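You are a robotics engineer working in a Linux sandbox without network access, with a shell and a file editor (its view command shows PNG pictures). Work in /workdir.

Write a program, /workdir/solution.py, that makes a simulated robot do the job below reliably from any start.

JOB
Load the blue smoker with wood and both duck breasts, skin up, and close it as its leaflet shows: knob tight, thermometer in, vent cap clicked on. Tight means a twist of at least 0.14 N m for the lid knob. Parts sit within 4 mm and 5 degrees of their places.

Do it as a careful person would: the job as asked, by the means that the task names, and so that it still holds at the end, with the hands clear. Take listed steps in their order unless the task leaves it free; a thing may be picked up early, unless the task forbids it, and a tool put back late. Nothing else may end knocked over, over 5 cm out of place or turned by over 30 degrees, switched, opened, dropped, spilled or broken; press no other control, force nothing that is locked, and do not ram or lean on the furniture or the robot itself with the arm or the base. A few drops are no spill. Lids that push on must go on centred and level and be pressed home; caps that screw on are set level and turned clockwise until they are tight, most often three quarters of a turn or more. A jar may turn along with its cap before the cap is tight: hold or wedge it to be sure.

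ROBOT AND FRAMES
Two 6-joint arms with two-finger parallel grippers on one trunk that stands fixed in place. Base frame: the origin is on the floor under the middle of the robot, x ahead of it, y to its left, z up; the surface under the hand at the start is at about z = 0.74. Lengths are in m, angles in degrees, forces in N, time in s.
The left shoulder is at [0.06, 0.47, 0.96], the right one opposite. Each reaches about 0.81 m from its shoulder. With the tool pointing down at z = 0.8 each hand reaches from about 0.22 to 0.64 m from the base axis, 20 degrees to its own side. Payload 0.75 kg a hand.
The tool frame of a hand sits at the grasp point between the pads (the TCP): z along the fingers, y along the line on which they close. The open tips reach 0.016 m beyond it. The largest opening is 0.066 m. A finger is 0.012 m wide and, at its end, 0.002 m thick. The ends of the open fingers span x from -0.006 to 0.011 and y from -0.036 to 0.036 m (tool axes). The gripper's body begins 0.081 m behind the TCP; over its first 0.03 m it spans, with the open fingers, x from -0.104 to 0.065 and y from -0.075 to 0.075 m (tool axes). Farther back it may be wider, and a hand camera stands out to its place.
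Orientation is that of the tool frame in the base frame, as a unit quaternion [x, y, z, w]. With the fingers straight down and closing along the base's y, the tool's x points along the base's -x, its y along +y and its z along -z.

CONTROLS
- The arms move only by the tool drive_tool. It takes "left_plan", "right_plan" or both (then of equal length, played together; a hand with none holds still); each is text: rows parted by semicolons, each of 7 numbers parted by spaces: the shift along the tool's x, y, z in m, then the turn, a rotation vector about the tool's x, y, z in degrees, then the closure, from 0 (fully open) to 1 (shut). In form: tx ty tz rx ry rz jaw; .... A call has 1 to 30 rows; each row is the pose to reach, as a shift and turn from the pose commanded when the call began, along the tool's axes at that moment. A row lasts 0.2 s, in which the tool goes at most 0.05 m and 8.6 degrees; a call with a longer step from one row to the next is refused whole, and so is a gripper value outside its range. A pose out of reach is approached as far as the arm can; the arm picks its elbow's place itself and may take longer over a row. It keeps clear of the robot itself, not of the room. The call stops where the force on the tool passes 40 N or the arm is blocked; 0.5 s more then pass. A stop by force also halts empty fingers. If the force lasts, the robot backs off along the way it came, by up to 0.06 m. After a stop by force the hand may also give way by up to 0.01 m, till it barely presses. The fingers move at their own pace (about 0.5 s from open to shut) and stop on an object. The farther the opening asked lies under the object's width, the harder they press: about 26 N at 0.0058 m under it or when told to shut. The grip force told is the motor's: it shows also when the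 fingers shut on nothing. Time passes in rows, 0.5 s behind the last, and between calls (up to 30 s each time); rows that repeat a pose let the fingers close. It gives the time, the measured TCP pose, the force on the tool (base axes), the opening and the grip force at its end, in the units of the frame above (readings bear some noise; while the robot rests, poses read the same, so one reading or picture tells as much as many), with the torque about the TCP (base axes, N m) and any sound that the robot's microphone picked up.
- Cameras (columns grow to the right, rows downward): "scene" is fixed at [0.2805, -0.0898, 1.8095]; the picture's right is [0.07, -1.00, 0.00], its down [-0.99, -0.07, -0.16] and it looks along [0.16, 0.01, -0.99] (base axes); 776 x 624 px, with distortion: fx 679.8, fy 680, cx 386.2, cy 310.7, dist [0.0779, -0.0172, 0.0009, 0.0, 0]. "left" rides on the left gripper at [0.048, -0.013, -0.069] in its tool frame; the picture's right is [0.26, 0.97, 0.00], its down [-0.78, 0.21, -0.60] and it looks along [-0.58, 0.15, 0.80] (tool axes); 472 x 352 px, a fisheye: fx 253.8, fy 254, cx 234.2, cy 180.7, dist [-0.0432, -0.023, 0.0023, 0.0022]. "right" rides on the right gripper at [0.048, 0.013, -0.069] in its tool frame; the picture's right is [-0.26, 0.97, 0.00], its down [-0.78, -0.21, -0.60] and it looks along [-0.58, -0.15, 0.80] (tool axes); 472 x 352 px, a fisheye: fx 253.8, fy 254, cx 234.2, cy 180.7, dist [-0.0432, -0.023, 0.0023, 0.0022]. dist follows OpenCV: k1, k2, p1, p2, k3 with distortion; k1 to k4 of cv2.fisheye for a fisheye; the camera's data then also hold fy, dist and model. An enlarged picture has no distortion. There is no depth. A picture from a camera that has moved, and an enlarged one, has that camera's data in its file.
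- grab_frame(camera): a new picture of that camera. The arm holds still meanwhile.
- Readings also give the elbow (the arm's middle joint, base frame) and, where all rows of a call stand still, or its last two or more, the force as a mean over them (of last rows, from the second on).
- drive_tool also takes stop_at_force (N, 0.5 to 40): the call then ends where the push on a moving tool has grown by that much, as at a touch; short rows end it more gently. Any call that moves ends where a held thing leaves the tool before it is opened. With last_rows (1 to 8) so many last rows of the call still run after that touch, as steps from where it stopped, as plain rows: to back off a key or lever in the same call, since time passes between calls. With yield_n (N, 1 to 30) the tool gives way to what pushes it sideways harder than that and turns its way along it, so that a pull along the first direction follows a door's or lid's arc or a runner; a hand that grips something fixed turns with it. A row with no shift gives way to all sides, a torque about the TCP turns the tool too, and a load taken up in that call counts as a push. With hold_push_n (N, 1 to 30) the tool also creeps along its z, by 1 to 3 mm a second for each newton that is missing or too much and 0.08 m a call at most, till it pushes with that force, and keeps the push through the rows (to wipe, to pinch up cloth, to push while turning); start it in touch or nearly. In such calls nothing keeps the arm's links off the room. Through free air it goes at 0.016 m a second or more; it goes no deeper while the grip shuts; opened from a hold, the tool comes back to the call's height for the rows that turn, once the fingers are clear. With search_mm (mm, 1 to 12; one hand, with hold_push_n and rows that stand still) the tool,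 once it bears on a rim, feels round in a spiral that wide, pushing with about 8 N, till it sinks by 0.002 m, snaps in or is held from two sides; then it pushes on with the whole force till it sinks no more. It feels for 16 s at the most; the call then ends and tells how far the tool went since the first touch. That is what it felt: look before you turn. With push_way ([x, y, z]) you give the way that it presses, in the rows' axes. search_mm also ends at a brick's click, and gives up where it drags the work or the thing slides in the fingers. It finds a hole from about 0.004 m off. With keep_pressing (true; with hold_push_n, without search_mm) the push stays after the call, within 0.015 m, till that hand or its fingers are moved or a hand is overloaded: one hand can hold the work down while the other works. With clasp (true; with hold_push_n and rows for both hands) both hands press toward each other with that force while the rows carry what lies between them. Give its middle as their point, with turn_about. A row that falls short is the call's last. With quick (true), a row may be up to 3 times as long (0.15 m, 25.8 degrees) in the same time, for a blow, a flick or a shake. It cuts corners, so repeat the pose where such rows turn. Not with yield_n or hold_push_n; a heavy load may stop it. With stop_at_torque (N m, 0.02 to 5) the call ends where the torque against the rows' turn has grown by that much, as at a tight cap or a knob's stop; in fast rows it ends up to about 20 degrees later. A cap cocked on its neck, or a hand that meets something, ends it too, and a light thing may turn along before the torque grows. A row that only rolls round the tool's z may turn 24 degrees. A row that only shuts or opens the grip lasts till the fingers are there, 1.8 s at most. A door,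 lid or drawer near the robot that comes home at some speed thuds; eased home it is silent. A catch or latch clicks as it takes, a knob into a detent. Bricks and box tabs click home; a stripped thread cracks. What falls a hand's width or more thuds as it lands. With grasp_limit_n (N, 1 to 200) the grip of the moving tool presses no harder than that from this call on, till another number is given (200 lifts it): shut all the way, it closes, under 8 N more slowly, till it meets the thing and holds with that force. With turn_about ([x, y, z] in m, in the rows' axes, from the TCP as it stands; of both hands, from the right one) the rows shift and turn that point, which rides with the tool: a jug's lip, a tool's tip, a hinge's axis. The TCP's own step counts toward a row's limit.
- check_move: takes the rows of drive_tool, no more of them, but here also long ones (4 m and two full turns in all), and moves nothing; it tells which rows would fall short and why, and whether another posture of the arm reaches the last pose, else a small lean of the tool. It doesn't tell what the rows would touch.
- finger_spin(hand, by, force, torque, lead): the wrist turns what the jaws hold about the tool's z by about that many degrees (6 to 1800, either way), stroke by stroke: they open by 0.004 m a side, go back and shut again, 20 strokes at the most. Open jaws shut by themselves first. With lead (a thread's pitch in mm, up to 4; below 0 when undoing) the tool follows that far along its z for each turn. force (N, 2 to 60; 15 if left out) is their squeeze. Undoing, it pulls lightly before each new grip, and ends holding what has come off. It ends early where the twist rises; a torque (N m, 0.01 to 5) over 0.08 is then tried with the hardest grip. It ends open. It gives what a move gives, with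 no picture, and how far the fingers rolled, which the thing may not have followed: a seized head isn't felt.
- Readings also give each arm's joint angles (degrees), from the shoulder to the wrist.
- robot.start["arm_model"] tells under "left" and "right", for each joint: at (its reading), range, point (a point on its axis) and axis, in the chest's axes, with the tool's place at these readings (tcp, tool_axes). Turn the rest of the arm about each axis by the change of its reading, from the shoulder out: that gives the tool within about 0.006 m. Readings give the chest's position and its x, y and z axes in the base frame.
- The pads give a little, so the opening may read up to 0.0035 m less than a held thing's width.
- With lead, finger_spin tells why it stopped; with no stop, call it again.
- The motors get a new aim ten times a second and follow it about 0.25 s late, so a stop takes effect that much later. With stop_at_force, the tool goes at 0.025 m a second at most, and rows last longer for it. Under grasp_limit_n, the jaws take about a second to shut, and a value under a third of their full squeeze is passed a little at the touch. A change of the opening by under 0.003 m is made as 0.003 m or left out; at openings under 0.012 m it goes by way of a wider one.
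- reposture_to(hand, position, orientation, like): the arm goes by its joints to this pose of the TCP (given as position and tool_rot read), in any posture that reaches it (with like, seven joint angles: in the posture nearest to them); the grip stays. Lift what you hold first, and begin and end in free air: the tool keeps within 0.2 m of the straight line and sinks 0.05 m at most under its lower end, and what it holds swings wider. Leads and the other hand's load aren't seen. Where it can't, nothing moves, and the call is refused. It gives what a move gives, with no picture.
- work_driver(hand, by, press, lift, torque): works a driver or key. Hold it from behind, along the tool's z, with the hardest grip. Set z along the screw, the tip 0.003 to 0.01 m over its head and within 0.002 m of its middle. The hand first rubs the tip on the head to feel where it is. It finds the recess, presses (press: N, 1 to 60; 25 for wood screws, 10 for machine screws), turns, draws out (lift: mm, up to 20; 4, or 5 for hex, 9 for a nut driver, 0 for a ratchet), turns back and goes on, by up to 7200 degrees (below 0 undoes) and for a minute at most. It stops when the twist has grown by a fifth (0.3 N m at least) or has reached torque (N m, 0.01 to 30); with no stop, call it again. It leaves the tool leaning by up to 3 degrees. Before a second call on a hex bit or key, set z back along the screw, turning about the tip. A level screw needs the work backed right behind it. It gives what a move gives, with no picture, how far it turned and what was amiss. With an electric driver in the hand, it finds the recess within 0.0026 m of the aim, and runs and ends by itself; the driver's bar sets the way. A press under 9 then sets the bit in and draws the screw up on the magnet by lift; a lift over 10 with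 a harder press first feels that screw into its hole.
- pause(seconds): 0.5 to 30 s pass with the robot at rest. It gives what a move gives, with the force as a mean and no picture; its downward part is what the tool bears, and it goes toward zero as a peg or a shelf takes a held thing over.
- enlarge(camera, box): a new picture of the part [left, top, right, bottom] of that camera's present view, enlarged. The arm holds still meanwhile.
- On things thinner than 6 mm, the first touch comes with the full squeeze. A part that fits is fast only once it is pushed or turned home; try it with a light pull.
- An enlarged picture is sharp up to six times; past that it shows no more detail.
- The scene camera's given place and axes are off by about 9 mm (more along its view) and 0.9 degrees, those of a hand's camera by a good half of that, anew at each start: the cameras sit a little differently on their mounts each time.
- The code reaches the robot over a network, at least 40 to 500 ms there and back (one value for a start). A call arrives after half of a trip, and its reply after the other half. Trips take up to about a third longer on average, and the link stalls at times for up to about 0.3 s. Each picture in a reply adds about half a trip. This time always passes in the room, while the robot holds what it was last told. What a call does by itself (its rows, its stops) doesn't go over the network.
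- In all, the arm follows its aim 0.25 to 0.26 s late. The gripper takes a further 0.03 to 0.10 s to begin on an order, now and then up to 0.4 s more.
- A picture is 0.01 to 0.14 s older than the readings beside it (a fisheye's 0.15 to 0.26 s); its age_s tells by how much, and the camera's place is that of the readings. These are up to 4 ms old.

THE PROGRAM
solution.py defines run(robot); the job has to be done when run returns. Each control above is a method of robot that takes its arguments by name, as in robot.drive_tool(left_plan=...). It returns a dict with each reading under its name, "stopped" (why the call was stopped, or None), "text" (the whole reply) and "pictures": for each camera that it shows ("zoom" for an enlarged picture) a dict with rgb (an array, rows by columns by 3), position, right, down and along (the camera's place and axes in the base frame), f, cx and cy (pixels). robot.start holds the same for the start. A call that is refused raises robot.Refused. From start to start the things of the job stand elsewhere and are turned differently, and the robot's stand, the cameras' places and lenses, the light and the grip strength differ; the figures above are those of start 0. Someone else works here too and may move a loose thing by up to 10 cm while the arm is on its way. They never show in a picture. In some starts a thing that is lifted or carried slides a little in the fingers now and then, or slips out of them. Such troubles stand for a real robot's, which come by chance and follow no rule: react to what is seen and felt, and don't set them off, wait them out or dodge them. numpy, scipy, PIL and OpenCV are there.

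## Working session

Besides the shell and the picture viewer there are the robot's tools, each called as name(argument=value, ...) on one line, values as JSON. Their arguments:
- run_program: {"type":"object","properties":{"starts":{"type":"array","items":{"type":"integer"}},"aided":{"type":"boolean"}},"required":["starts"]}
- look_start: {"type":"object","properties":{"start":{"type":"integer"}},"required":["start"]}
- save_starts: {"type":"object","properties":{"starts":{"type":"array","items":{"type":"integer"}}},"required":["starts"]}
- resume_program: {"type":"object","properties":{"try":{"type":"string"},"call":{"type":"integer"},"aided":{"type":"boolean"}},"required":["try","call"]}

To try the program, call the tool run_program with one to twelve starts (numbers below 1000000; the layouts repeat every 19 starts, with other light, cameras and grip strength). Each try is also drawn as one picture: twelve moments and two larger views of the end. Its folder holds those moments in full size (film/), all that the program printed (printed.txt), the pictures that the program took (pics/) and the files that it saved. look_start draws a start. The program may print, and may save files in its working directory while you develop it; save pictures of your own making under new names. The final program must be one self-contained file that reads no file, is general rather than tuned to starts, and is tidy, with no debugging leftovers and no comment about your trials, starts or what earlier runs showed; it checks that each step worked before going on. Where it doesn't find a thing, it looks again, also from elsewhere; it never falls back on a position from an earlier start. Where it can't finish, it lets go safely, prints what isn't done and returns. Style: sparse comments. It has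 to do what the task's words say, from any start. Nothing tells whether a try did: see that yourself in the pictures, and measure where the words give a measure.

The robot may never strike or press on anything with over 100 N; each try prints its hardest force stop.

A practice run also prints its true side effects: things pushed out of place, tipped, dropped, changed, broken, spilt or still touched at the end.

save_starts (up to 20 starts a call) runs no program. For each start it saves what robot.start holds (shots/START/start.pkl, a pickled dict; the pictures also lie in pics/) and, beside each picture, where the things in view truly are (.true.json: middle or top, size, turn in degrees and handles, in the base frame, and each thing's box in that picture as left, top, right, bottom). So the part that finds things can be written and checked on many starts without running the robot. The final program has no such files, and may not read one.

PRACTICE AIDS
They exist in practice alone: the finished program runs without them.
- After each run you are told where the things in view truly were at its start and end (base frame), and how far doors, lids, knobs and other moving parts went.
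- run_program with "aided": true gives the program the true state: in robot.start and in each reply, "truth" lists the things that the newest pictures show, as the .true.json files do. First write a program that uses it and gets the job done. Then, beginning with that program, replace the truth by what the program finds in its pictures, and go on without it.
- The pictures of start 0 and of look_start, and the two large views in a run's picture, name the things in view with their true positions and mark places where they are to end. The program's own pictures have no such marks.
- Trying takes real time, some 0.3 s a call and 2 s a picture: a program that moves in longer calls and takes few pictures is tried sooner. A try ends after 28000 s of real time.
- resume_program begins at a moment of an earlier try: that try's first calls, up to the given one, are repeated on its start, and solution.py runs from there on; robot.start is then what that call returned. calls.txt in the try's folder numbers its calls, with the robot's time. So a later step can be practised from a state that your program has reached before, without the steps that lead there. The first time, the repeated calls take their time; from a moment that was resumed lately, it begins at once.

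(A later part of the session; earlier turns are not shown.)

```bash
cd /workdir/src; cat d_belief.py e_arm.py
```

```text
# ---------------------------------------------------------------- arm geometry

UPPER, BEND, FORE, HAND = 305.85, 11.227, 300.0, 199.7


def chain(side, q):
    """The tool's pose, and a point on and the direction of each joint's axis."""
    waist = rz(q[0])
    forearm = waist @ ry(q[1] + q[2])
    rolled = forearm @ rz(q[3])
    tool = rolled @ ry(q[4]) @ rz(q[5])
    shoulder = np.array([60, 470 * side, 960.0])
    elbow = shoulder + UPPER * (waist @ ry(q[1] + BEND))[:, 2]
    wrist = elbow + FORE * forearm[:, 2]
    return (pose(wrist + HAND * tool[:, 2], tool), np.array([shoulder, shoulder, elbow, wrist, wrist, wrist]),
            np.array([EZ, waist[:, 1], waist[:, 1], forearm[:, 2], rolled[:, 1], tool[:, 2]]))


def fk(side, q):
    return chain(side, q)[0]


def jacobian(side, q):
    T, points, axes = chain(side, q)
    return np.r_[np.radians(np.cross(axes, T[:3, 3] - points).T), axes.T]


def ik(side, T):
    w = T[:3, 3] - HAND * T[:3, 2] - [60, 470 * side, 960]
    cosine = (w @ w - UPPER ** 2 - FORE ** 2) / (2 * UPPER * FORE)
    if abs(cosine) >= 1:
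        return None
    bend = np.arccos(cosine)
    upper = np.arctan2(np.hypot(w[0], w[1]), w[2]) - np.arctan2(FORE * np.sin(bend), UPPER + FORE * cosine)
    waist, upper, bend = np.degrees([np.arctan2(w[1], w[0]), upper, bend])
    M = (rz(waist) @ ry(upper + bend)).T @ T[:3, :3]
    wrist = [np.arctan2(M[1, 2], M[0, 2]), np.arccos(np.clip(M[2, 2], -1, 1)), np.arctan2(M[2, 1], -M[2, 0])]
    return np.r_[waist, upper - BEND, bend + BEND, np.degrees(wrist)]


def joint_loads(side, q):
    """How much of the arm's weight each joint bears, about 1 at full stretch."""
    outward = fk(side, q)[:3, 2] @ rz(q[0])[:, 0]
    upper, fore = np.sin(np.radians([q[1] + BEND, q[1] + q[2]]))
    return np.array([0, 0.6 * upper + 0.4 * fore + 0.1 * outward, fore + 0.25 * outward, 0, outward, 0])


# ---------------------------------------------------------------- estimation

class Belief:
    """An extended Kalman filter over named vectors and poses."""

    def __init__(self):
        self.value, self.slots, self.cov = {}, {}, np.zeros((0, 0))

    def __getitem__(self, name):
        return self.value[name]

    def save(self):
        return dict(self.value), self.cov.copy()

    def restore(self, saved):
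        self.value, self.cov = dict(saved[0]), saved[1].copy()

    def moved(self, name, step):
        value = self.value[name]
        return nudge(value, step) if value.ndim == 2 else value + step

    def put(self, name, value, sd):
        """Sets a block afresh, independent of all others."""
        if name not in self.slots:
            self.slots[name] = np.arange(len(sd)) + len(self.cov)
            self.cov = np.pad(self.cov, (0, len(sd)))
        slot = self.slots[name]
        self.value[name] = value
        self.cov[slot], self.cov[:, slot] = 0, 0
        self.cov[slot, slot] = np.square(sd)

    def blur(self, name, sd):
        self.cov[self.slots[name], self.slots[name]] += np.square(sd)

    def fade(self, name, keep, sd):
        slot = self.slots[name]
        self.value[name] = self.value[name] * keep
        self.cov[slot] *= keep
        self.cov[:, slot] *= keep
        self.blur(name, np.sqrt(1 - keep ** 2) * np.array(sd))

    def slope(self, function, names):
        """A pose that depends on the named blocks, and its derivative."""
        T, H = function(), np.zeros((6, len(self.cov)))
        for name in set(names):
            saved = self.value[name]
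            for column, step in zip(self.slots[name], np.eye(len(self.slots[name])) * 1e-3):
                self.value[name] = self.moved(name, step)
                H[:, column] = between(T, function()) * 1e3
                self.value[name] = saved
        return T, H

    def derive(self, name, function, names, sd):
        """Replaces a pose by a function of the present state."""
        T, H = self.slope(function, names)
        slot, cross = self.slots[name], H @ self.cov
        self.cov[slot], self.cov[:, slot] = cross, cross.T
        self.cov[np.ix_(slot, slot)] = cross @ H.T + np.diag(np.square(sd))
        self.value[name] = T

    def absorb(self, H, spread, step, information):
        """Takes in a step that was fitted with spread as its prior."""
        gain = self.cov @ H.T
        change = gain @ np.linalg.solve(spread, step)
        self.cov = self.cov - gain @ np.linalg.solve(information @ spread + np.eye(len(step)), information) @ gain.T
        self.cov = (self.cov + self.cov.T) / 2
        self.value = {name: self.moved(name, change[slot]) for name, slot in self.slots.items()}

    def measure(self, H, miss, sd):
        spread = H @ self.cov @ H.T + np.diag(np.square(sd))
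        self.absorb(H, spread, miss, np.eye(len(miss)) * 1e6)



# ---------------------------------------------------------------- arm control

# Reading minus command of each joint once it has moved up, or down, its range.
LAG = np.array([[-0.14, 0.12], [0.41, 3.35], [-0.1, 0.8], [-0.15, 0.15], [-0.22, 0.34], [-0.33, 0.28]])
GIVE = np.array([0.23, 0.24, 0.24, 0.5, 0.5, 0.5])  # degrees per N m
LEARNING = np.array([0.35, 0.7, 0.5, 0.3, 0.3, 0.3])
LIMITS = np.array([[-165, -95, 24, -165, 8, -172], [165, 65, 172, 165, 123, 172]])
DRIFT = [1, 1, 1, 0.25, 0.25, 0.25]
OPEN = 66


class Stopped(Trouble):
    """A move ended early."""


class Arm:
    """One arm, with its friction and with the errors of its readings as parts of the belief."""

    def __init__(self, robot, belief, name):
        self.robot, self.belief, self.name = robot, belief, name
        self.side = side = 1 if name == "left" else -1
        self.signs = np.array([-side, 1, 1, -side, 1, -side])
        self.blocks = [(name, part) for part in ("zero", "flex", "tool", "drift")]
        belief.put(self.blocks[0], np.zeros(6), [1.2, 1.5, 1.5, 3, 2.5, 2.5])
        belief.put(self.blocks[1], np.zeros(6), [0.8] * 6)
        belief.put(self.blocks[2], np.eye(4), [2, 2, 3, 0.4, 0.4, 0.4])
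        belief.put(self.blocks[3], np.zeros(6), DRIFT)
        self.mount = name, "mount"
        axes = np.c_[[0.256 * side, 0.9667, 0], [-0.7756, 0.2054 * side, -0.5969], [-0.577, 0.1528 * side, 0.8023]]
        belief.put(self.mount, pose([47.8, -12.6 * side, -70], turn(turn_of(axes))), [4, 4, 4, 0.35, 0.35, 0.35])
        self.q, self.held, self.hold, self.jaw, self.parked, self.synced = None, None, None, 0.0, False, False
        self.clicked = False
        self.way, self.extra, self.load = np.zeros(6, int), np.zeros((6, 2)), np.zeros(3)
        self.read(robot.start)
        self.aim = self.q - self.lag(self.q)

    def read(self, reply):
        name = self.name
        T = pose(np.array(reply[name + "_position"]) * 1000, Rotation.from_quat(reply[name + "_tool_rot"]).as_matrix())
        q = np.delete(reply[name + "_joint angles"], 2) * self.signs
        J = jacobian(self.side, q)
        q = q + np.linalg.solve(J.T @ J + 1.3 * np.eye(6), J.T @ between(fk(self.side, q), T))
        if self.q is not None:
            self.belief.fade(self.blocks[3], np.exp(-norm((q - self.q) * [1, 1, 1, 0.6, 0.6, 0.4]) / 40), DRIFT)
        self.q, self.reply, self.width = q, reply, reply[name + "_gripper_width"] * 1000
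        self.clicked |= bool(re.search("heard:.*(snap|click)", reply.get("text", "")))

    def twist(self):
        """The torque that resists a clockwise turn, in N m."""
        return -self.place()[:3, 2] @ self.reply[self.name + "_torque"]

    def place(self, q=None):
        """Where the tool truly is at these readings."""
        zero, flex, tool, drift = (self.belief[block] for block in self.blocks)
        q = self.q if q is None else q
        return nudge(fk(self.side, q + zero + flex * joint_loads(self.side, q)) @ tool, drift)

    def camera(self):
        return self.place() @ self.belief[self.mount]

    def joints_for(self, T):
        zero, flex, tool, drift = (self.belief[block] for block in self.blocks)
        q = ik(self.side, nudge(T, -drift) @ inv(tool))
        if q is not None:
            q = q - zero - flex * joint_loads(self.side, q - zero)
            if ((q > LIMITS[0]) & (q < LIMITS[1])).all():
                return q
        return None

    def over(self, T, z):
        """The pose T at another height, drawn toward the shoulder as far as the reach demands."""
        back = unit(np.r_[[60, 470 * self.side] - T[:2, 3], np.zeros(4)])
        for pull in range(0, 150, 10):
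            U = nudge(at_height(T, z), pull * back)
            q = self.joints_for(U)
            if q is not None and q[2] > 36:
                return U
        return at_height(T, z)

    def lag(self, q, way=None):
        way, scale = self.way if way is None else way, np.ones(6)
        scale[1:3] = np.maximum(0.2, joint_loads(self.side, q)[1:3])
        torque = np.degrees(self.load @ jacobian(self.side, q)[:3]) / 1000
        return LAG[range(6), way] * scale + self.extra[range(6), way] + GIVE * torque

    def path(self, A, B, step=25):
        """Readings along a straight, eased move, turning whichever way the wrist allows."""
        yaw = yaw_of(B[:3, :3] @ A[:3, :3].T)
        rest, shift = turn_of(rz(-yaw) @ B[:3, :3] @ A[:3, :3].T), B[:3, 3] - A[:3, 3]
        for angle in (yaw, yaw - np.copysign(360, yaw)):
            count = int(1.5 * max(norm(shift), 3.5 * abs(angle), 3.5 * norm(rest)) / step) + 2
            t = np.linspace(0, 1, count + 1)
            path = [self.joints_for(pose(A[:3, 3] + s * shift, rz(s * angle) @ turn(s * rest) @ A[:3, :3]))
                    for s in t * t * (3 - 2 * t)]
            if all(q is not None for q in path) and abs(np.diff(path, axis=0)).max() < 25:
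                return path[1:]
        return None

    def play(self, aims, **options):
        """Sends commanded joint angles as rows."""
        for first in range(0, len(aims), 30):
            origin, part = inv(fk(self.side, self.aim)), aims[first:first + 30]
            steps = [origin @ fk(self.side, q) for q in part]
            rows = "; ".join(" ".join(f"{v:.6f}" for v in (*D[:3, 3] / 1000, *turn_of(D), self.jaw)) for D in steps)
            self.read(self.robot.drive_tool(**{self.name + "_plan": rows}, **options))
            self.aim, self.parked = part[-1], False
            trace("play", self.name, len(part), "dev", self.q - self.aim, "F", np.array(self.reply[self.name + "_contact_force"]), "w", round(self.width, 1), options, brief(self.reply))  # DEV
            if self.reply["stopped"] or "out of reach" in self.reply["text"]:
                self.lose_aim()
                raise Stopped(f"the {self.name} arm stopped: {self.reply['stopped'] or 'out of reach'}")

    def lose_aim(self):
        self.aim, self.synced = self.q - [0, 1.8, 0.3, 0, 0, 0], False

    def relax(self):
        """Takes the strain off the arm, so that it stays put when it lets go."""
        self.load, self.extra = np.zeros(3), np.zeros((6, 2))
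        self.play(list(np.linspace(self.aim, self.q - (self.lag(self.q, 0) + self.lag(self.q, 1)) / 2, 4)[1:]))

    def follow(self, path, learn=True, **options):
        """Moves the readings along a path, commanding each joint ahead by its friction."""
        last, aims, asked = self.q, [self.aim], np.zeros(6, bool)
        for k, q in enumerate(path):
            way = self.way
            moves = abs((path[min(2, len(path) - 1)] if k < 2 else q) - last) > 0.04
            self.way = np.where(moves, (path[min(2, len(path) - 1)] if k < 2 else q) < last, way)
            stages = [self.q, q] if k == 0 and (way != self.way).any() else [q]
            last, asked = np.where(moves & (k > 1), q, last), asked | moves
            for stage in stages:
                aim = np.where(asked, stage - self.lag(stage), aims[-1])
                step = between(fk(self.side, aims[-1]), fk(self.side, aim))
                aims += list(np.linspace(aims[-1], aim, int(max(norm(step[:3]) / 45, norm(step[3:]) / 8)) + 2)[1:])
        before = self.q  # DEV
        self.play(aims[1:] + aims[-1:], **options)
        pickle.dump((self.side, before, np.array(path), np.array(aims), self.q, self.way.copy(), asked, learn, self.held and self.held.sort), open("moves.pkl", "ab"))  # DEV
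        if learn and self.synced:
            self.extra[range(6), self.way] += np.clip(self.q - path[-1], -1.5, 1.5) * asked * LEARNING
        elif learn:
            self.aim = self.aim + (self.q - path[-1]) * asked
        trace("  miss", between(self.place(path[-1]), self.place()), "q", self.q - path[-1], "way", self.way)  # DEV

    def go(self, T, step=25, **options):
        path = self.path(self.place(), T, step)
        if path is None:
            raise Trouble(f"the {self.name} arm cannot reach {T[:3, 3].round()}")
        self.follow(path, **options)

    def joints_to_shift(self, point, miss, spared=()):
        """The change of the joints that shifts a point of the tool, sparing the shoulder and elbow, which stick."""
        weight, cost = np.array([1, 1, 0.5, 0.8, 0.8, 0.8]), np.array([0.5, 0.5, 1.0, 0.2, 0.2, 0.2])
        J, cost[list(spared)] = jacobian(self.side, self.q), 1e3
        J[:3] += np.radians(np.cross(J[3:].T, self.place()[:3, :3] @ point).T)
        J = J * weight[:, None]
        for _ in range(3):
            change = np.linalg.solve(J.T @ J + np.diag(cost ** 2), J.T @ (miss * weight))
            cost[abs(change) < [0.04, 0.12, 0.45, 0, 0, 0]] = 1e3
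        return change

    def creep(self, T, point=TIP, stir=0.0, **options):
        """A short move of a point of the tool, which may circle on its way; returns how far it stays off."""
        miss = between(self.place() @ pose(point), T @ pose(point))
        count = 28 if stir else int(norm(miss[:3]) / 3) + 1
        t = np.linspace(0, 1, count + 1)[1:, None]
        path = self.q + t * self.joints_to_shift(point, miss)
        if stir:
            circle = [self.joints_to_shift(point, stir * axis, (1, 2)) for axis in np.eye(6)[:2]]
            path += np.minimum(1, 8 * np.minimum(t, 1 - t)) * np.c_[np.cos(20 * t), np.sin(20 * t)] @ circle
        self.follow(list(path), **options)
        return between(self.place() @ pose(point), T @ pose(point))

    def press(self, force, **options):
        """Pushes straight down for a while."""
        rows = "; ".join([f"0 0 0 0 0 0 {self.jaw}"] * 12)
        self.read(self.robot.drive_tool(**{self.name + "_plan": rows}, hold_push_n=force,
                                        push_way=list(-self.place()[2, :3]), **options))
        trace("press", self.name, force, options, "at", self.place()[:3, 3], "F", np.array(self.reply[self.name + "_contact_force"]), brief(self.reply))  # DEV
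        self.lose_aim()

    def roll(self, angle, step, **options):
        """Turns the last joint alone; tells whether it went all the way."""
        count = int(abs(angle) / step) + 1
        try:
            self.play([self.aim + np.eye(6)[5] * angle * (k + 1) / count for k in range(count)], **options)
        except Stopped:
            return False
        return True

    def settle(self, T, tolerance=0.5, point=TIP):
        miss = between(self.place() @ pose(point), T @ pose(point))
        for _ in range(3):
            if norm(miss[:2]) < tolerance and abs(miss[2]) < 1 + tolerance and norm(miss[3:]) < 1.3:
                break
            miss = self.creep(T, point)

    def jump(self, T):
        """Goes through free air by the joints, which also sets the command anew."""
        q = self.joints_for(T)
        if q is None:
            raise Trouble(f"the {self.name} arm cannot reach {T[:3, 3].round()}")
        self.way, self.extra = (q < self.q) * 1, np.zeros((6, 2))
        aim = q - self.lag(q)
        goal = fk(self.side, aim)
        self.read(self.robot.reposture_to(hand=self.name, position=list(goal[:3, 3] / 1000),
                                          orientation=list(Rotation.from_matrix(goal[:3, :3]).as_quat()),
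                                          like=list(np.insert(aim * self.signs, 2, 0))))
        self.aim, self.parked, self.synced = aim, False, True
        trace("jump", self.name, T[:3, 3], "q", q, "miss", self.q - q, brief(self.reply))  # DEV
        if self.reply["stopped"]:
            self.lose_aim()
            raise Stopped(f"the {self.name} arm stopped: {self.reply['stopped']}")

    def open(self, width=OPEN):
        self.jaw = 1 - min(width, OPEN) / OPEN
        self.play([self.aim] * 3, grasp_limit_n=200)

    def shut(self, force):
        self.jaw = 1.0
        self.play([self.aim] * 5, grasp_limit_n=force)
```

```bash
cd /workdir/src; cat f_world.py
```

```text
# ---------------------------------------------------------------- the things and how they are seen

MISTAKES = {"block": [flat(0, 0, 90, 0)], "grid": [flat(0, -12, 0, 0), flat(0, 12, 0, 0)]}


class Thing:
    """A thing whose pose is kept relative to what bears it: the table, another thing or an arm."""

    def __init__(self, belief, name):
        self.belief, self.name, self.sort = belief, name, name.split()[0]
        self.kind, self.parent, self.found = KINDS[self.sort], None, False
        belief.put(name, flat(400, 0, 0), [100] * 6)
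        self.slot, self.origin, self.last, self.sighting = None, None, None, (np.nan, self.place())
        self.tries, self.misses, self.unseen, self.sought = 0, 0, False, False

    @property
    def blocks(self):
        return [self.name] + (self.parent.blocks if self.parent else [])

    def place(self):
        return self.parent.place() @ self.belief[self.name] if self.parent else self.belief[self.name]

    def known(self):
        return self.found and (not isinstance(self.parent, Thing) or self.parent.known())

    def rides(self, other):
        return self is other or self.parent is other or (isinstance(self.parent, Thing) and self.parent.rides(other))

    def wanted(self):
        """The share of edges that confirms it: less if it was missed before and yet had not moved."""
        return max(0.2, self.kind.least - 0.15 - 0.08 * self.misses)

    def lose(self):
        self.last, self.found = self.place(), False

    def attach(self, parent, relative, sd):
        self.parent, self.found = parent, True
        self.belief.put(self.name, relative, sd)

    def rest(self, parent, z, shift, spin):
        """Takes the thing to stand level at a height in its new parent's frame."""
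        T = inv(parent.place()) @ self.place() if parent else self.place()
        self.attach(parent, flat(*T[:2, 3], yaw_of(T), z), [shift, shift, 0.3, 0.2, 0.2, spin])


class World:
    def __init__(self, robot):
        self.robot, self.belief = robot, Belief()
        self.things = {name: Thing(self.belief, name) for name in (
            "lid", "pan", "stand", "thermometer", "cap", "guard", "grid", "board", "duck 1", "duck 2", "knob",
            "block 1", "block 2", "block 3")}
        self.belief.put("scene", np.eye(4), [8, 8, 12, 0.7, 0.7, 0.7])
        self.arms = [Arm(robot, self.belief, name) for name in ("left", "right")]
        self.overview = Shot(robot.start["pictures"]["scene"])
        self.scene_mount = self.overview.T

    def known(self):
        return [thing for thing in self.things.values() if thing.known()]

    def scene_camera(self):
        error = self.belief["scene"]
        return pose(self.scene_mount[:3, 3] + error[:3, 3], error[:3, :3] @ self.scene_mount[:3, :3])

    def fit(self, shot, camera, blocks, subject, edges_at, size, slack=1.0, wanted=0.4):
        """Fits a subject's edges to a picture and takes the result in if enough of them match."""
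        shot.T = start = camera()
        T, H = self.belief.slope(lambda: start @ inv(camera()) @ subject.place(), blocks + subject.blocks)
        ray = np.r_[T[:3, 3] - start[:3, 3], 0, 0, 0] * 0.3 / size
        spread = H @ self.belief.cov @ H.T + slack ** 2 * (np.diag([0.25] * 3 + [20 / size] * 3) ** 2 + np.outer(ray, ray))
        rounds = 4 if np.trace(spread[:3, :3]) > 30 or np.trace(spread[3:, 3:]) > 12 else 2
        step, information, share, count = fit_edges(shot, edges_at, T, spread, rounds)
        good = share > wanted and count > (12 if share > 0.5 else 16)
        trace("  fit", subject.name, "ok" if good else "BAD", round(share, 2), count, step, "sd", np.sqrt(np.diag(spread))) if count or subject.name == self.focus else 0  # DEV
        if good:
            self.belief.absorb(H, spread, step, information)
            shot.T = camera()
        return share if good or (wanted > 1 and count > 12) else 0

    def around(self, thing, shot):
        """What may hide a thing in a picture; a hand's own load is masked instead."""
        return [(other.kind, other.place()) for other in self.known()
                if other is not thing and norm((other.place() - thing.place())[:3, 3]) < 330
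                and not (shot.fisheye and isinstance(other.parent, Arm))]

    def fit_thing(self, shot, camera, blocks, thing, wanted=0.4):
        eye, others = camera()[:3, 3], self.around(thing, shot)
        return self.fit(shot, camera, blocks, thing, lambda T: visible_edges(thing.kind, T, eye, others),
                        thing.kind.size[:2].max(), 3 if thing.sort == "duck" else 1, wanted)

    def locate(self, shot, camera, blocks, thing, wanted=0.4, doubts=(0, 4)):
        """Fits a thing as well as can be, trying with more doubt and from the poses it is easily mistaken for."""
        belief, loose = self.belief, isinstance(thing.parent, Arm)
        before = best = belief.save()
        most = 0
        scale = np.array([1, 0.25, 1, 0.3, 1.5, 0.3] if loose else [1, 1, 0, 0, 0, 1])
        for doubt in doubts:
            for mistake in [np.eye(4)] + MISTAKES.get(thing.sort, []) * (thing.parent is None):
                belief.restore(before)
                belief.value[thing.name] = belief[thing.name] @ mistake
                belief.blur(thing.name, doubt * scale)
                if doubt and not loose and len(blocks) > 1:
                    belief.blur(blocks[3], np.multiply(DRIFT, 2))
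                share = self.fit_thing(shot, camera, blocks, thing, wanted)
                margin = 0.02 if not (doubt and most) else 0.15 if loose else 0.08
                if share > most + margin and (share > thing.kind.least + 0.05 or not (doubt and loose)):
                    most, best = share, belief.save()
            if most > (0.5 if loose and not doubt else 0.72):
                break
        belief.restore(best)
        shot.T = camera()
        return most

    def align(self, shot, camera, blocks, things):
        """Fits several things as one, which finds a camera's pose from far off."""
        anchor, eye, parts = things[0], camera()[:3, 3], []
        for thing in things:
            into = inv(anchor.place()) @ thing.place()
            rows = visible_edges(thing.kind, thing.place(), eye, self.around(thing, shot))
            parts.append(np.c_[apply(into, rows[:, :3]), rows[:, 3:6] @ into[:3, :3].T, rows[:, 6:9] @ into[:3, :3].T,
                               rows[:, 9:]][::2])
        return self.fit(shot, camera, blocks, anchor, lambda T: np.vstack(parts), 300, 6, 0.3)

    def in_view(self, shot, thing):
        """The share of a thing's edges that a picture can show."""
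        T, eye = thing.place(), shot.T[:3, 3]
        points = apply(T, visible_edges(thing.kind, T, eye, self.around(thing, shot))[:, :3])
        seen = sample(shot.free, np.r_[shot.project(points), [[0, 0]]][None], cv2.INTER_NEAREST).sum()
        return seen / max(1, len(visible_edges(thing.kind, T, eye, [])))

    def look(self, arm, *things):
        """Looks with a hand's camera at what it holds, at these things and at landmarks; returns the shares matched."""
        shot = Shot(self.robot.grab_frame(camera=arm.name)["pictures"][arm.name])
        blocks, shares = arm.blocks + [arm.mount], {}
        trace("look", arm.name, "#%d" % mark(shot), "at", arm.place()[:3, 3], "q", arm.q); self.focus = things[0].name if things else None  # DEV
        if not arm.held and arm.width > OPEN - 3:
            self.fit(shot, arm.camera, blocks, arm, lambda T: finger_edges(arm.width), 200, 0.5, 0.6)
        shot.T = arm.camera()
        for finger in finger_solids(arm.width):
            shot.hide(arm.place(), finger, 1.2)
        if arm.held:
            shares[arm.held] = self.locate(shot, arm.camera, blocks, arm.held, 0.3, (0, 2, 5, 11))
            wired = arm.held.sort == "grid"
            for part in arm.held.kind.outlines if wired else arm.held.kind.solids:
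                shot.hide(arm.held.place(), part, 1.2 if wired else 2)
        marks = [thing for thing in self.known() if not thing.rides(arm) and self.in_view(shot, thing) > 0.3]
        marks.sort(key=lambda thing: norm(thing.place()[:3, 3] - shot.T[:3, 3]) / thing.kind.size[:2].max() ** 0.5)
        _, H = self.belief.slope(arm.camera, blocks)
        if marks and np.trace((H @ self.belief.cov @ H.T)[3:, 3:]) > 3:
            self.align(shot, arm.camera, blocks, marks)
        for thing in [thing for thing in marks if thing not in things and thing.sort != "duck"][:3]:
            self.fit_thing(shot, arm.camera, blocks, thing, 0.55)
        for thing in things:
            shares[thing] = self.locate(shot, arm.camera, blocks, thing, thing.wanted())
        keep(shot)  # DEV
        self.shot = shot
        return shares

    def hide_arms(self, shot):
        for arm in self.arms:
            _, points, _ = chain(arm.side, arm.q)
            for solid in hand_body(round(arm.width)).solids:
                shot.hide(arm.place(), solid, 10)
            for a, b in ((points[1], points[2]), (points[2], points[3])):
                shot.hide(np.eye(4), Solid(np.vstack([end + slab(40, 40, -40, 40).corners for end in (a, b)])), 10)

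    def zoom(self, points, margin):
        """An enlarged scene picture around some points."""
        self.overview.T = self.scene_camera()
        pixels = self.overview.project(points)
        low, high = pixels.min(0) - margin * 0.65, pixels.max(0) + margin * 0.65
        grow = np.maximum(0, 110 - (high - low)) / 2
        low, high = np.clip([low - grow, high + grow], 0, self.overview.size)
        if (high - low).min() < 20:
            return None
        shot = Shot(self.robot.enlarge(camera="scene", box=[int(v) for v in (*low, *high)])["pictures"]["zoom"])
        shot.T = self.scene_camera()
        self.hide_arms(shot)
        trace("zoom", "#%d" % mark(shot)); self.focus = None  # DEV
        return shot

    def look_from_above(self, *things):
        shot = self.zoom(np.vstack([apply(thing.place(), thing.kind.wire) for thing in things]), 25)
        shares = {thing: self.fit_thing(shot, self.scene_camera, ["scene"], thing, 0.5) if shot else 0 for thing in things}
        keep(shot)  # DEV
        return shares

    def layout(self, *without):
        """The bodies around, with their poses, but for some things and what they bear."""
        return [(PLATFORM, np.eye(4))] + [(thing.kind, thing.place()) for thing in self.known()
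                                          if not any(thing.rides(other) for other in without)]


def clearance(body, T, layout, far=30):
    return min([far] + [body.gap(T, other, U, far) for other, U in layout])
```

```bash
cd /workdir/src; cat g_survey.py
```

```text
# ---------------------------------------------------------------- finding the things

# Mean and spread of a colour, as tones less those of the table, and what any other colour counts.
COLOURS = {"wood": ((0, 0, 0), (0.4, 0.12, 0.045), 0.05), "blue": ((-0.17, 0.65, 0.05), (0.4, 0.25, 0.12), 0.02),
           "steel": ((0.2, 0.25, 0.01), (0.3, 0.1, 0.06), 0.05), "black": ((-0.25, 0.25, 0), (0.25, 0.12, 0.06), 0.05),
           "rubber": ((-0.95, 0.28, 0), (0.3, 0.15, 0.08), 0.05), "red": ((0, -0.35, -0.35), (0.3, 0.22, 0.15), 0.05),
           "skin": ((0.22, 0.08, 0.045), (0.25, 0.11, 0.075), 0.15), "cherry": ((0.17, 0, 0.01), (0.11, 0.1, 0.05), 0.35),
           "pale": ((0.18, 0.05, 0.04), (0.4, 0.3, 0.055), 0.05)}


def patch(x, y, z, a, b):
    return np.array([[x + i * a, y + k * b, z] for i in (-1, 0, 1) for k in (-1, 0, 1)])


AROUND = "wood", np.array([34 * rz(a)[:, 0] for a in range(0, 360, 30)])
PATCHES = {
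    "pan": [("blue", patch(0, 0, 60, 52, 87))],
    "lid": [("blue", patch(0, 0, 40, 55, 45)), ("rubber", patch(0, GROMMET, 46, 2, 2))],
    "guard": [("steel", patch(0, 0, 27, 42, 78))], "grid": [("wood", patch(0, 0, 2, 45, 78))],
    "block": [("pale", patch(0, 0, 13, 6, 5)), ("cherry", patch(0, 0, 17, 8, 7)), AROUND],
    "duck": [("skin", patch(0, 0, 24, 30, 8))],
    "knob": [("black", patch(0, 0, 22, 7, 7)), AROUND], "cap": [("red", patch(0, 0, 10, 4, 4))],
    "thermometer": [("steel", patch(0, 0, 48, 7, 7))], "stand": [("wood", patch(6, 0, 40, 1, 16))],
    "board": [("steel", np.vstack([patch(0, 0, 8, 6, 24), patch(0, 0, 8, 134, 27)]))],
}
ROUND = "knob", "cap", "thermometer"
SYMMETRY = {"lid": 360, "stand": 360} | dict.fromkeys(ROUND, 1)
TIPPED = {"block": [ry(90), rx(90)], "cap": [ry(90), ry(180)], "knob": [ry(61), ry(90), ry(180)],
          "thermometer": [ry(68), ry(90), ry(180)]}
ON_STAND = {"thermometer": flat(-18, 0, 0, 6), "cap": flat(22, 0, 0, 40)}
ORIGIN, CELLS, PITCH = np.array([50, -720]), (400, 680), 2


class TopView:
    """A picture redrawn from above on a level plane."""

    def __init__(self, shot, z):
        self.eye, self.z = shot.T[:3, 3], z
        x, y = np.indices(CELLS) * PITCH + ORIGIN[:, None, None]
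        pixels = shot.project(np.dstack([x, y, np.full(CELLS, z)]))
        self.free = sample(shot.free, pixels, cv2.INTER_NEAREST) > 0
        self.tones = sample(shot.tones, pixels)
        table = self.free & (abs(x - 375) < 145) & (abs(y + 100) < 330) & (self.tones[..., 1] < -0.12)
        self.tones -= np.median(self.tones[table], 0) if table.any() else 0

    def likeness(self, colour):
        mean, spread, least = COLOURS[colour]
        tones = self.tones - mean
        if colour == "cherry":
            tones[..., 0] -= cv2.resize(median_filter(self.tones[::4, ::4, 0], 9), CELLS[::-1])
        return (least + (1 - least) * np.exp(-0.5 * ((tones / spread) ** 2).sum(2)) * self.free).astype("f4")

    def edge_maps(self):
        """The strength of edges for eight directions of their normal."""
        gx, gy = np.gradient(self.tones, axis=(0, 1))
        sizes = [norm(gx * np.cos(a) + gy * np.sin(a), axis=2) for a in np.arange(8) * np.pi / 8]
        sizes = [np.maximum(0, sizes[k] - 0.7 * sizes[(k + 4) % 8]) for k in range(8)]
        return [np.where(self.free, cv2.GaussianBlur(cv2.dilate(size / (size + 0.03), np.ones((2, 2))), (0, 0), 0.8),
                         0.2).astype("f4") for size in sizes]

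    def cells(self, points):
        points = self.eye + (points - self.eye) * (self.z - self.eye[2]) / (points[:, 2:] - self.eye[2])
        return (points[:, :2] - ORIGIN) / PITCH


def search(shot, sort, z, patches, rest=np.eye(3), area=None):
    """The scores and poses at which a picture looks most like a thing resting at height z, within an area."""
    kind, found = KINDS[sort], []
    view = TopView(shot, z + 0.6 * kind.size[2])
    edges, colours = view.edge_maps(), [view.likeness(colour) for colour, _ in patches]
    half = int(np.clip((view.eye[2] - z) / 16, 20, 60))
    period = 360 if abs(rest[2, 2]) < 0.9 and sort in ROUND else SYMMETRY.get(sort, 180)
    yaws = np.arange(0, period, np.clip(800 // kind.size[:2].max(), 4, 10))
    tile = np.dstack(np.indices((2 * half, 2 * half))) * PITCH

    def mean_at(maps, cells, weights):
        total = np.zeros((2 * half, 2 * half), "f4")
        for image, (i, k), weight in zip(maps, np.rint(cells).astype(int) - half, weights):
            if 0 <= i <= CELLS[0] - 2 * half and 0 <= k <= CELLS[1] - 2 * half:
                total += weight * image[i:i + 2 * half, k:k + 2 * half]
        return total / (np.sum(weights) + 1e-9)

    for x, y in itertools.product(np.arange(190, 700, 2 * half * PITCH), np.arange(-560, 500, 2 * half * PITCH)):
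        places = tile + [x, y]
        for yaw in yaws:
            T = kind.lying(rz(yaw) @ rest, *places[half, half], z)
            score = (places[..., 0] < 720) * (area(places, yaw) if area else 1.0)
            for image, (_, points) in zip(colours, patches):
                score = score * mean_at([image] * len(points), view.cells(apply(T, points)), [1] * len(points))
            if score.max() < 0.15:
                continue
            rows = visible_edges(kind, T, view.eye, [])
            points = apply(T, rows[:, :3])
            cells = view.cells(points)
            tangent = view.cells(points + rows[:, 3:6] @ T[:3, :3].T) - cells
            bins = (np.rint(np.arctan2(tangent[:, 1], tangent[:, 0]) * 8 / np.pi).astype(int) + 4) % 8
            score = np.sqrt(score) * mean_at([edges[k] for k in bins], cells, rows[:, 12])
            for _ in range(4):
                i, k = np.unravel_index(score.argmax(), score.shape)
                found.append((score[i, k], places[i, k], yaw))
                score[max(0, i - 8):i + 9, max(0, k - 8):k + 9] = 0
    best = []
    for score, place, yaw in sorted(found, key=lambda item: -item[0])[:600]:
        if score > 0.15 and all(norm(place - other) > 0.6 * kind.size[:2].min() for _, other, _ in best):
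            best.append((score, place, yaw))
    return [(score, kind.lying(rz(yaw) @ rest, *place, z)) for score, place, yaw in best[:4]]


def leaning(kind, T, layout):
    """The pose in which a flat thing let down at T comes to rest on the bodies under it."""
    steps = [np.arange(1.5 - size / 2, size / 2, 3) for size in kind.size[:2]]
    points = apply(T, [(x, y, 0) for x, y in itertools.product(*steps)])
    cloud = np.c_[points[:, :2] - T[:2, 3], heights(points, layout)]
    planes = Solid(np.r_[cloud, np.zeros((1, 3))]).planes
    plane = max(planes[planes[:, 2] > 0.01], key=lambda plane: plane[3] / plane[2])
    tilt = unit(np.cross(EZ, plane[:3])) * np.degrees(np.arccos(plane[2]))
    return pose([*T[:2, 3], -plane[3] / plane[2]], turn(tilt) @ T[:3, :3])


class Survey(World):
    """Keeps track of what stands where on the table."""

    def __init__(self, robot):
        super().__init__(robot)
        self.left_end, self.room, self.tones = -np.inf, None, None
        for name, T in ON_STAND.items():
            self.things[name].attach(self.things["stand"], T, [1, 1, 0.3, 0.5, 0.5, 2])

    def rise(self, arm, z=905):
        for _ in range(4):
            with suppress(Stopped):
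                if arm.place()[2, 3] < z - 8:
                    arm.go(arm.over(arm.place(), z), 20)

    def park_arms(self):
        for arm in self.arms:
            if not arm.parked:
                self.rise(arm)
                arm.jump(pose([50, arm.side * 200, 1030], rz(-arm.side * 90) @ DOWN))
                arm.parked = True

    def suppose(self, thing, T, camera, blocks, firm):
        """Puts a thing where a camera seems to show it, as unsure as that camera's pose."""
        relative = inv(camera()) @ T

        def seen():
            eye, there = camera()[:3, 3], camera() @ relative
            position = eye + (there[:3, 3] - eye) * (T[2, 3] - eye[2]) / (there[2, 3] - eye[2])
            return pose(position, rz(yaw_of(there @ inv(T))) @ T[:3, :3])

        shift, spin = 3 + thing.kind.size.max() / 40, 2 + 250 / thing.kind.size.max()
        rise, tilt = (4, 7) if not firm else (0.7, 2) if is_tipped(T) else (0.3, 0.1)
        thing.parent, thing.found = None, True
        self.belief.derive(thing.name, seen, blocks, [shift, shift, rise, tilt, tilt, spin])

    def trail(self, thing, z, reach):
        """Where a lost thing can be: where it was, or within reach where the table has changed since it was seen."""
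        tones, then = thing.sighting
        still = norm(cv2.GaussianBlur(self.tones - tones, (0, 0), 1.5), axis=2) < 0.06
        still = cv2.erode(still.astype("u1"), np.ones((int(thing.kind.size[:2].min() * 0.64) | 1,) * 2))

        def area(places, _):
            pixels = self.overview.project(np.dstack([places, np.full(places.shape[:2], z + thing.kind.size[2] / 2)]))
            way = norm(places - thing.last[:2, 3], axis=2)
            changed = sample(still, pixels, cv2.INTER_NEAREST) == 0
            return (way < 15) | (norm(places - then[:2, 3], axis=2) < 15) | ((way < reach) & changed)

        return area

    def searches(self, thing):
        """Where and how to search for a thing, in order: the height, colours, ways of resting and area."""
        sort, last, board = thing.sort, thing.last, self.things["board"]
        riders = [other for other in self.things.values() if other.parent is thing and other.found]
        plain, upright = PATCHES[sort][:sort not in ("pan", "grid")], [np.eye(3)]
        full = PATCHES[sort] + [(colour, apply(self.belief[other.name], points))
                                for other in riders for colour, points in PATCHES[other.sort]]

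        def on_board(places, yaw):
            local = (places - board.place()[:2, 3]) @ board.place()[:2, :2]
            return (abs(local) < [100, 12]).all(2) & (abs(wrap(yaw - yaw_of(board.place()), 180)) < 12)

        if sort == "duck" and board.known() and last is None:
            yield TABLE + board.kind.size[2], full, upright, on_board
        if last is not None:
            z = thing.kind.lowest(last)
            yield z, plain, upright + TIPPED.get(sort, []), self.trail(thing, z, 140)
        z = TABLE + (thing.slot[3] if thing.slot else 0)
        area = None if last is None else self.trail(thing, z, np.inf)
        yield z, plain if riders and sort != "stand" else full, upright, area
        if last is not None and sort in TIPPED:
            yield z, plain, TIPPED[sort], area

    def candidates(self, thing, shot, z, patches, rests, area):
        """The likely poses of a thing with their scores, the likeliest first."""
        free, usual = shot.free.copy(), -90 if thing.last is None else yaw_of(thing.last)
        for other in self.known():
            if other.sort == thing.sort or not (area or (other.sort, thing.sort) == ("board", "duck")):
                for solid in other.kind.solids:
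                    shot.hide(other.place(), solid, 0)
        places = [place for rest in rests for place in search(shot, thing.sort, z, patches, rest, area)]
        places.sort(key=lambda place: -place[0])
        shot.free = free
        trace("FIND", thing.name, area and area.__name__, [(round(float(s), 2), T[:2, 3], round(tilt_of(T))) for s, T in places[:6]])  # DEV
        return [(score, T if is_tipped(T) or (thing.sort in SYMMETRY and not thing.slot)
                 else flat(*T[:2, 3], wrap(yaw_of(T) - usual, 180) + usual, T[2, 3])) for score, T in places[:9]]

    def restings(self, thing, T, eye):
        """The poses that a thing appearing at T may have, each with its bearer, if seated, and whether it lies flat."""
        kind, layout = thing.kind, self.layout(thing)
        sight = apply(T, kind.middle) - eye

        def at(z):
            return pose(T[:3, 3] + sight * (z - kind.lowest(T)) / sight[2], T[:3, :3])

        if thing.slot:
            return [(T, None, True)]
        seats = [(self.things[name], flat(0, y, 0, z)) for sort, name, y, z in SLOTS if sort == thing.sort]
        seats += [(self.things["stand"], seat) for sort, seat in ON_STAND.items() if sort == thing.sort]
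        seats = [(bearer, bearer.place() @ seat) for bearer, seat in seats if bearer.known() and not is_tipped(T)]
        seated = [(at(U[2, 3]), bearer, True) for bearer, U in seats if norm((at(U[2, 3]) - U)[:2, 3]) < 10]
        z = kind.lowest(T)
        for _ in range(2):
            z = heights(apply(at(z), [kind.middle]), layout)[0]
        firm = np.ptp(heights(apply(at(z), kind.middle + 0.8 * (kind.wire - kind.middle)), layout)) < 2
        if thing.last is None:
            return [(at(z) if firm else T, None, True)]
        poses = [at(z)]
        if not firm and not is_tipped(T) and thing.sort not in ROUND:
            poses += [U for U in (at(TABLE), leaning(kind, at(z / 2 + TABLE / 2 + 5), layout)) if not is_tipped(U)]
        return seated + [(U, None, firm) for U in poses]

    def find_in(self, thing, shot, camera, blocks):
        """Searches a picture for a thing and checks the likely places, on enlarged pictures if it is the scene's."""
        before, parent, best = self.belief.save(), thing.parent, None
        most, sure = 0, False
        for how in list(self.searches(thing)):
            shot.T = camera()
            for score, T in [] if sure else self.candidates(thing, shot, *how):
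                if sure and norm((T - best[1])[:2, 3]) > 45:
                    continue
                close = shot if shot.fisheye else self.zoom(apply(T, thing.kind.wire), 30)
                for U, bearer, firm in self.restings(thing, T, camera()[:3, 3]) if close else []:
                    self.suppose(thing, U, camera, blocks, firm)
                    share = self.locate(close, camera, blocks, thing, 0.4, doubts=(0,))
                    share += 0.1 * (tilt_of(U) > 150) + 0.06 * bool(bearer) - 0.04 * (not firm)
                    trace("   as", round(tilt_of(U)), U[:3, 3], bearer and bearer.name, firm, round(share, 2), "->", thing.place()[:3, 3], round(tilt_of(thing.place())))  # DEV
                    if share > thing.kind.least and share + score / 2 > most:
                        most, best = share + score / 2, (self.belief.save(), U, bearer)
                        sure = share > thing.kind.least + 0.12
                    self.belief.restore(before)
                    thing.parent, thing.found = parent, False
                keep(close)  # DEV
        if best:
            saved, U, bearer = best
            self.belief.restore(saved)
            thing.parent, thing.found, thing.sought, thing.misses = None, True, False, 0
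            thing.sighting = self.tones, thing.place()
            if bearer:
                thing.rest(bearer, (inv(bearer.place()) @ U)[2, 3], 1.5, 1.5)
            audit(self, thing, None)  # DEV
        return thing.found

    def scan(self, thing):
        """Searches for a thing with the hands' cameras, beginning near where it last was."""
        last = (400, 0) if thing.last is None else thing.last[:2, 3]
        views = [np.array([x, y]) for x in (300, 470) for y in (-400, -200, 0, 200, 380)]
        for x, y in sorted(views, key=lambda view: norm(view + [60, 0] - last)):
            arm = self.arms[0 if y > 0 else 1]
            T = pose([x, y, 980], ry(8) @ DOWN)
            if arm.joints_for(T) is not None:
                if not arm.parked and not self.arms[arm.side > 0].parked:
                    self.park_arms()
                arm.jump(T)
                arm.open()
                self.look(arm)
                found = self.find_in(thing, self.shot, arm.camera, arm.blocks + [arm.mount])
                self.park_arms()
                if found:
                    return True
        return False

    def survey(self):
        """Checks the things on the table against a new scene picture and finds those that have gone."""
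        self.park_arms()
        shot = self.overview = Shot(self.robot.grab_frame(camera="scene")["pictures"]["scene"])
        shot.T = self.scene_camera()
        self.hide_arms(shot)
        self.tones = np.where(shot.free[..., None], shot.tones, np.nan)
        trace("SURVEY #%d" % mark(shot)); self.focus = None  # DEV
        for thing in self.things.values():
            if not thing.found and thing.last is not None:
                self.find_in(thing, shot, self.scene_camera, ["scene"])
        standing = [thing for thing in self.things.values() if not thing.parent]
        riding = [thing for thing in self.things.values() if thing.parent and not thing.slot and thing.sort != "pan"]
        for things in (standing, riding):
            for thing in things:
                if thing.found and self.in_view(shot, thing) > 0.5:
                    if (self.fit_thing(shot, self.scene_camera, ["scene"], thing, 2) > 0.55
                            or self.look_from_above(thing)[thing]):
                        thing.sighting = self.tones, thing.place()
                    else:
                        thing.lose()
            for thing in [thing for thing in things
                          if not thing.found and not self.find_in(thing, shot, self.scene_camera, ["scene"])]:
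                if not thing.sought and not self.scan(thing):
                    thing.sought = thing.last is not None and thing.sort not in ("pan", "lid")  # it may be covered
                    if not thing.sought:
                        raise Trouble(f"the {thing.sort} is nowhere to be seen")
        shot.T = self.scene_camera()
        keep(shot)  # DEV
        self.map_table(shot)

    def map_table(self, shot):
        """Notes how far each point of the table in view is from things that are no part of the job."""
        view = TopView(shot, TABLE)
        for thing in self.known():
            shot.hide(thing.place(), Solid(thing.kind.wire), 12)
            self.left_end = max(self.left_end, apply(thing.place(), thing.kind.wire)[:, 1].max())
        x, y = np.indices(CELLS) * PITCH + ORIGIN[:, None, None]
        unknown = (cv2.erode(TopView(shot, TABLE).free.astype("u1"), np.ones((5, 5))) > 0) & (x > 240) & (x < 640)
        sharp = norm(np.dstack(np.gradient(view.tones, axis=(0, 1))), axis=2) > 0.04
        odd = (view.likeness("wood") < 0.15) & ((view.tones[..., 0] > 0.05) | (view.tones[..., 2] < -0.1))
        odd = (odd | sharp) & unknown & (y < self.left_end - 35)
        _, clusters = cv2.connectedComponents(cv2.dilate(odd.astype("u1"), np.ones((13, 13))))
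        bare = np.ones(CELLS, "u1")
        for k in np.nonzero(np.bincount(clusters[odd]) > 150)[0]:
            cv2.fillConvexPoly(bare, cv2.convexHull(np.argwhere(odd & (clusters == k))[:, ::-1].astype("i4")), 0)
        self.room = np.where(view.free, cv2.distanceTransform(bare, cv2.DIST_L2, 3) * PITCH, 20)

    def room_at(self, points):
        i, k = np.clip((points[:, :2] - ORIGIN) // PITCH, 0, np.subtract(CELLS, 1)).astype(int).T
        return self.room[i, k].min()

    def is_bare(self, points):
        return self.room_at(points) > 40 and points[:, 1].max() < self.left_end - 35
```

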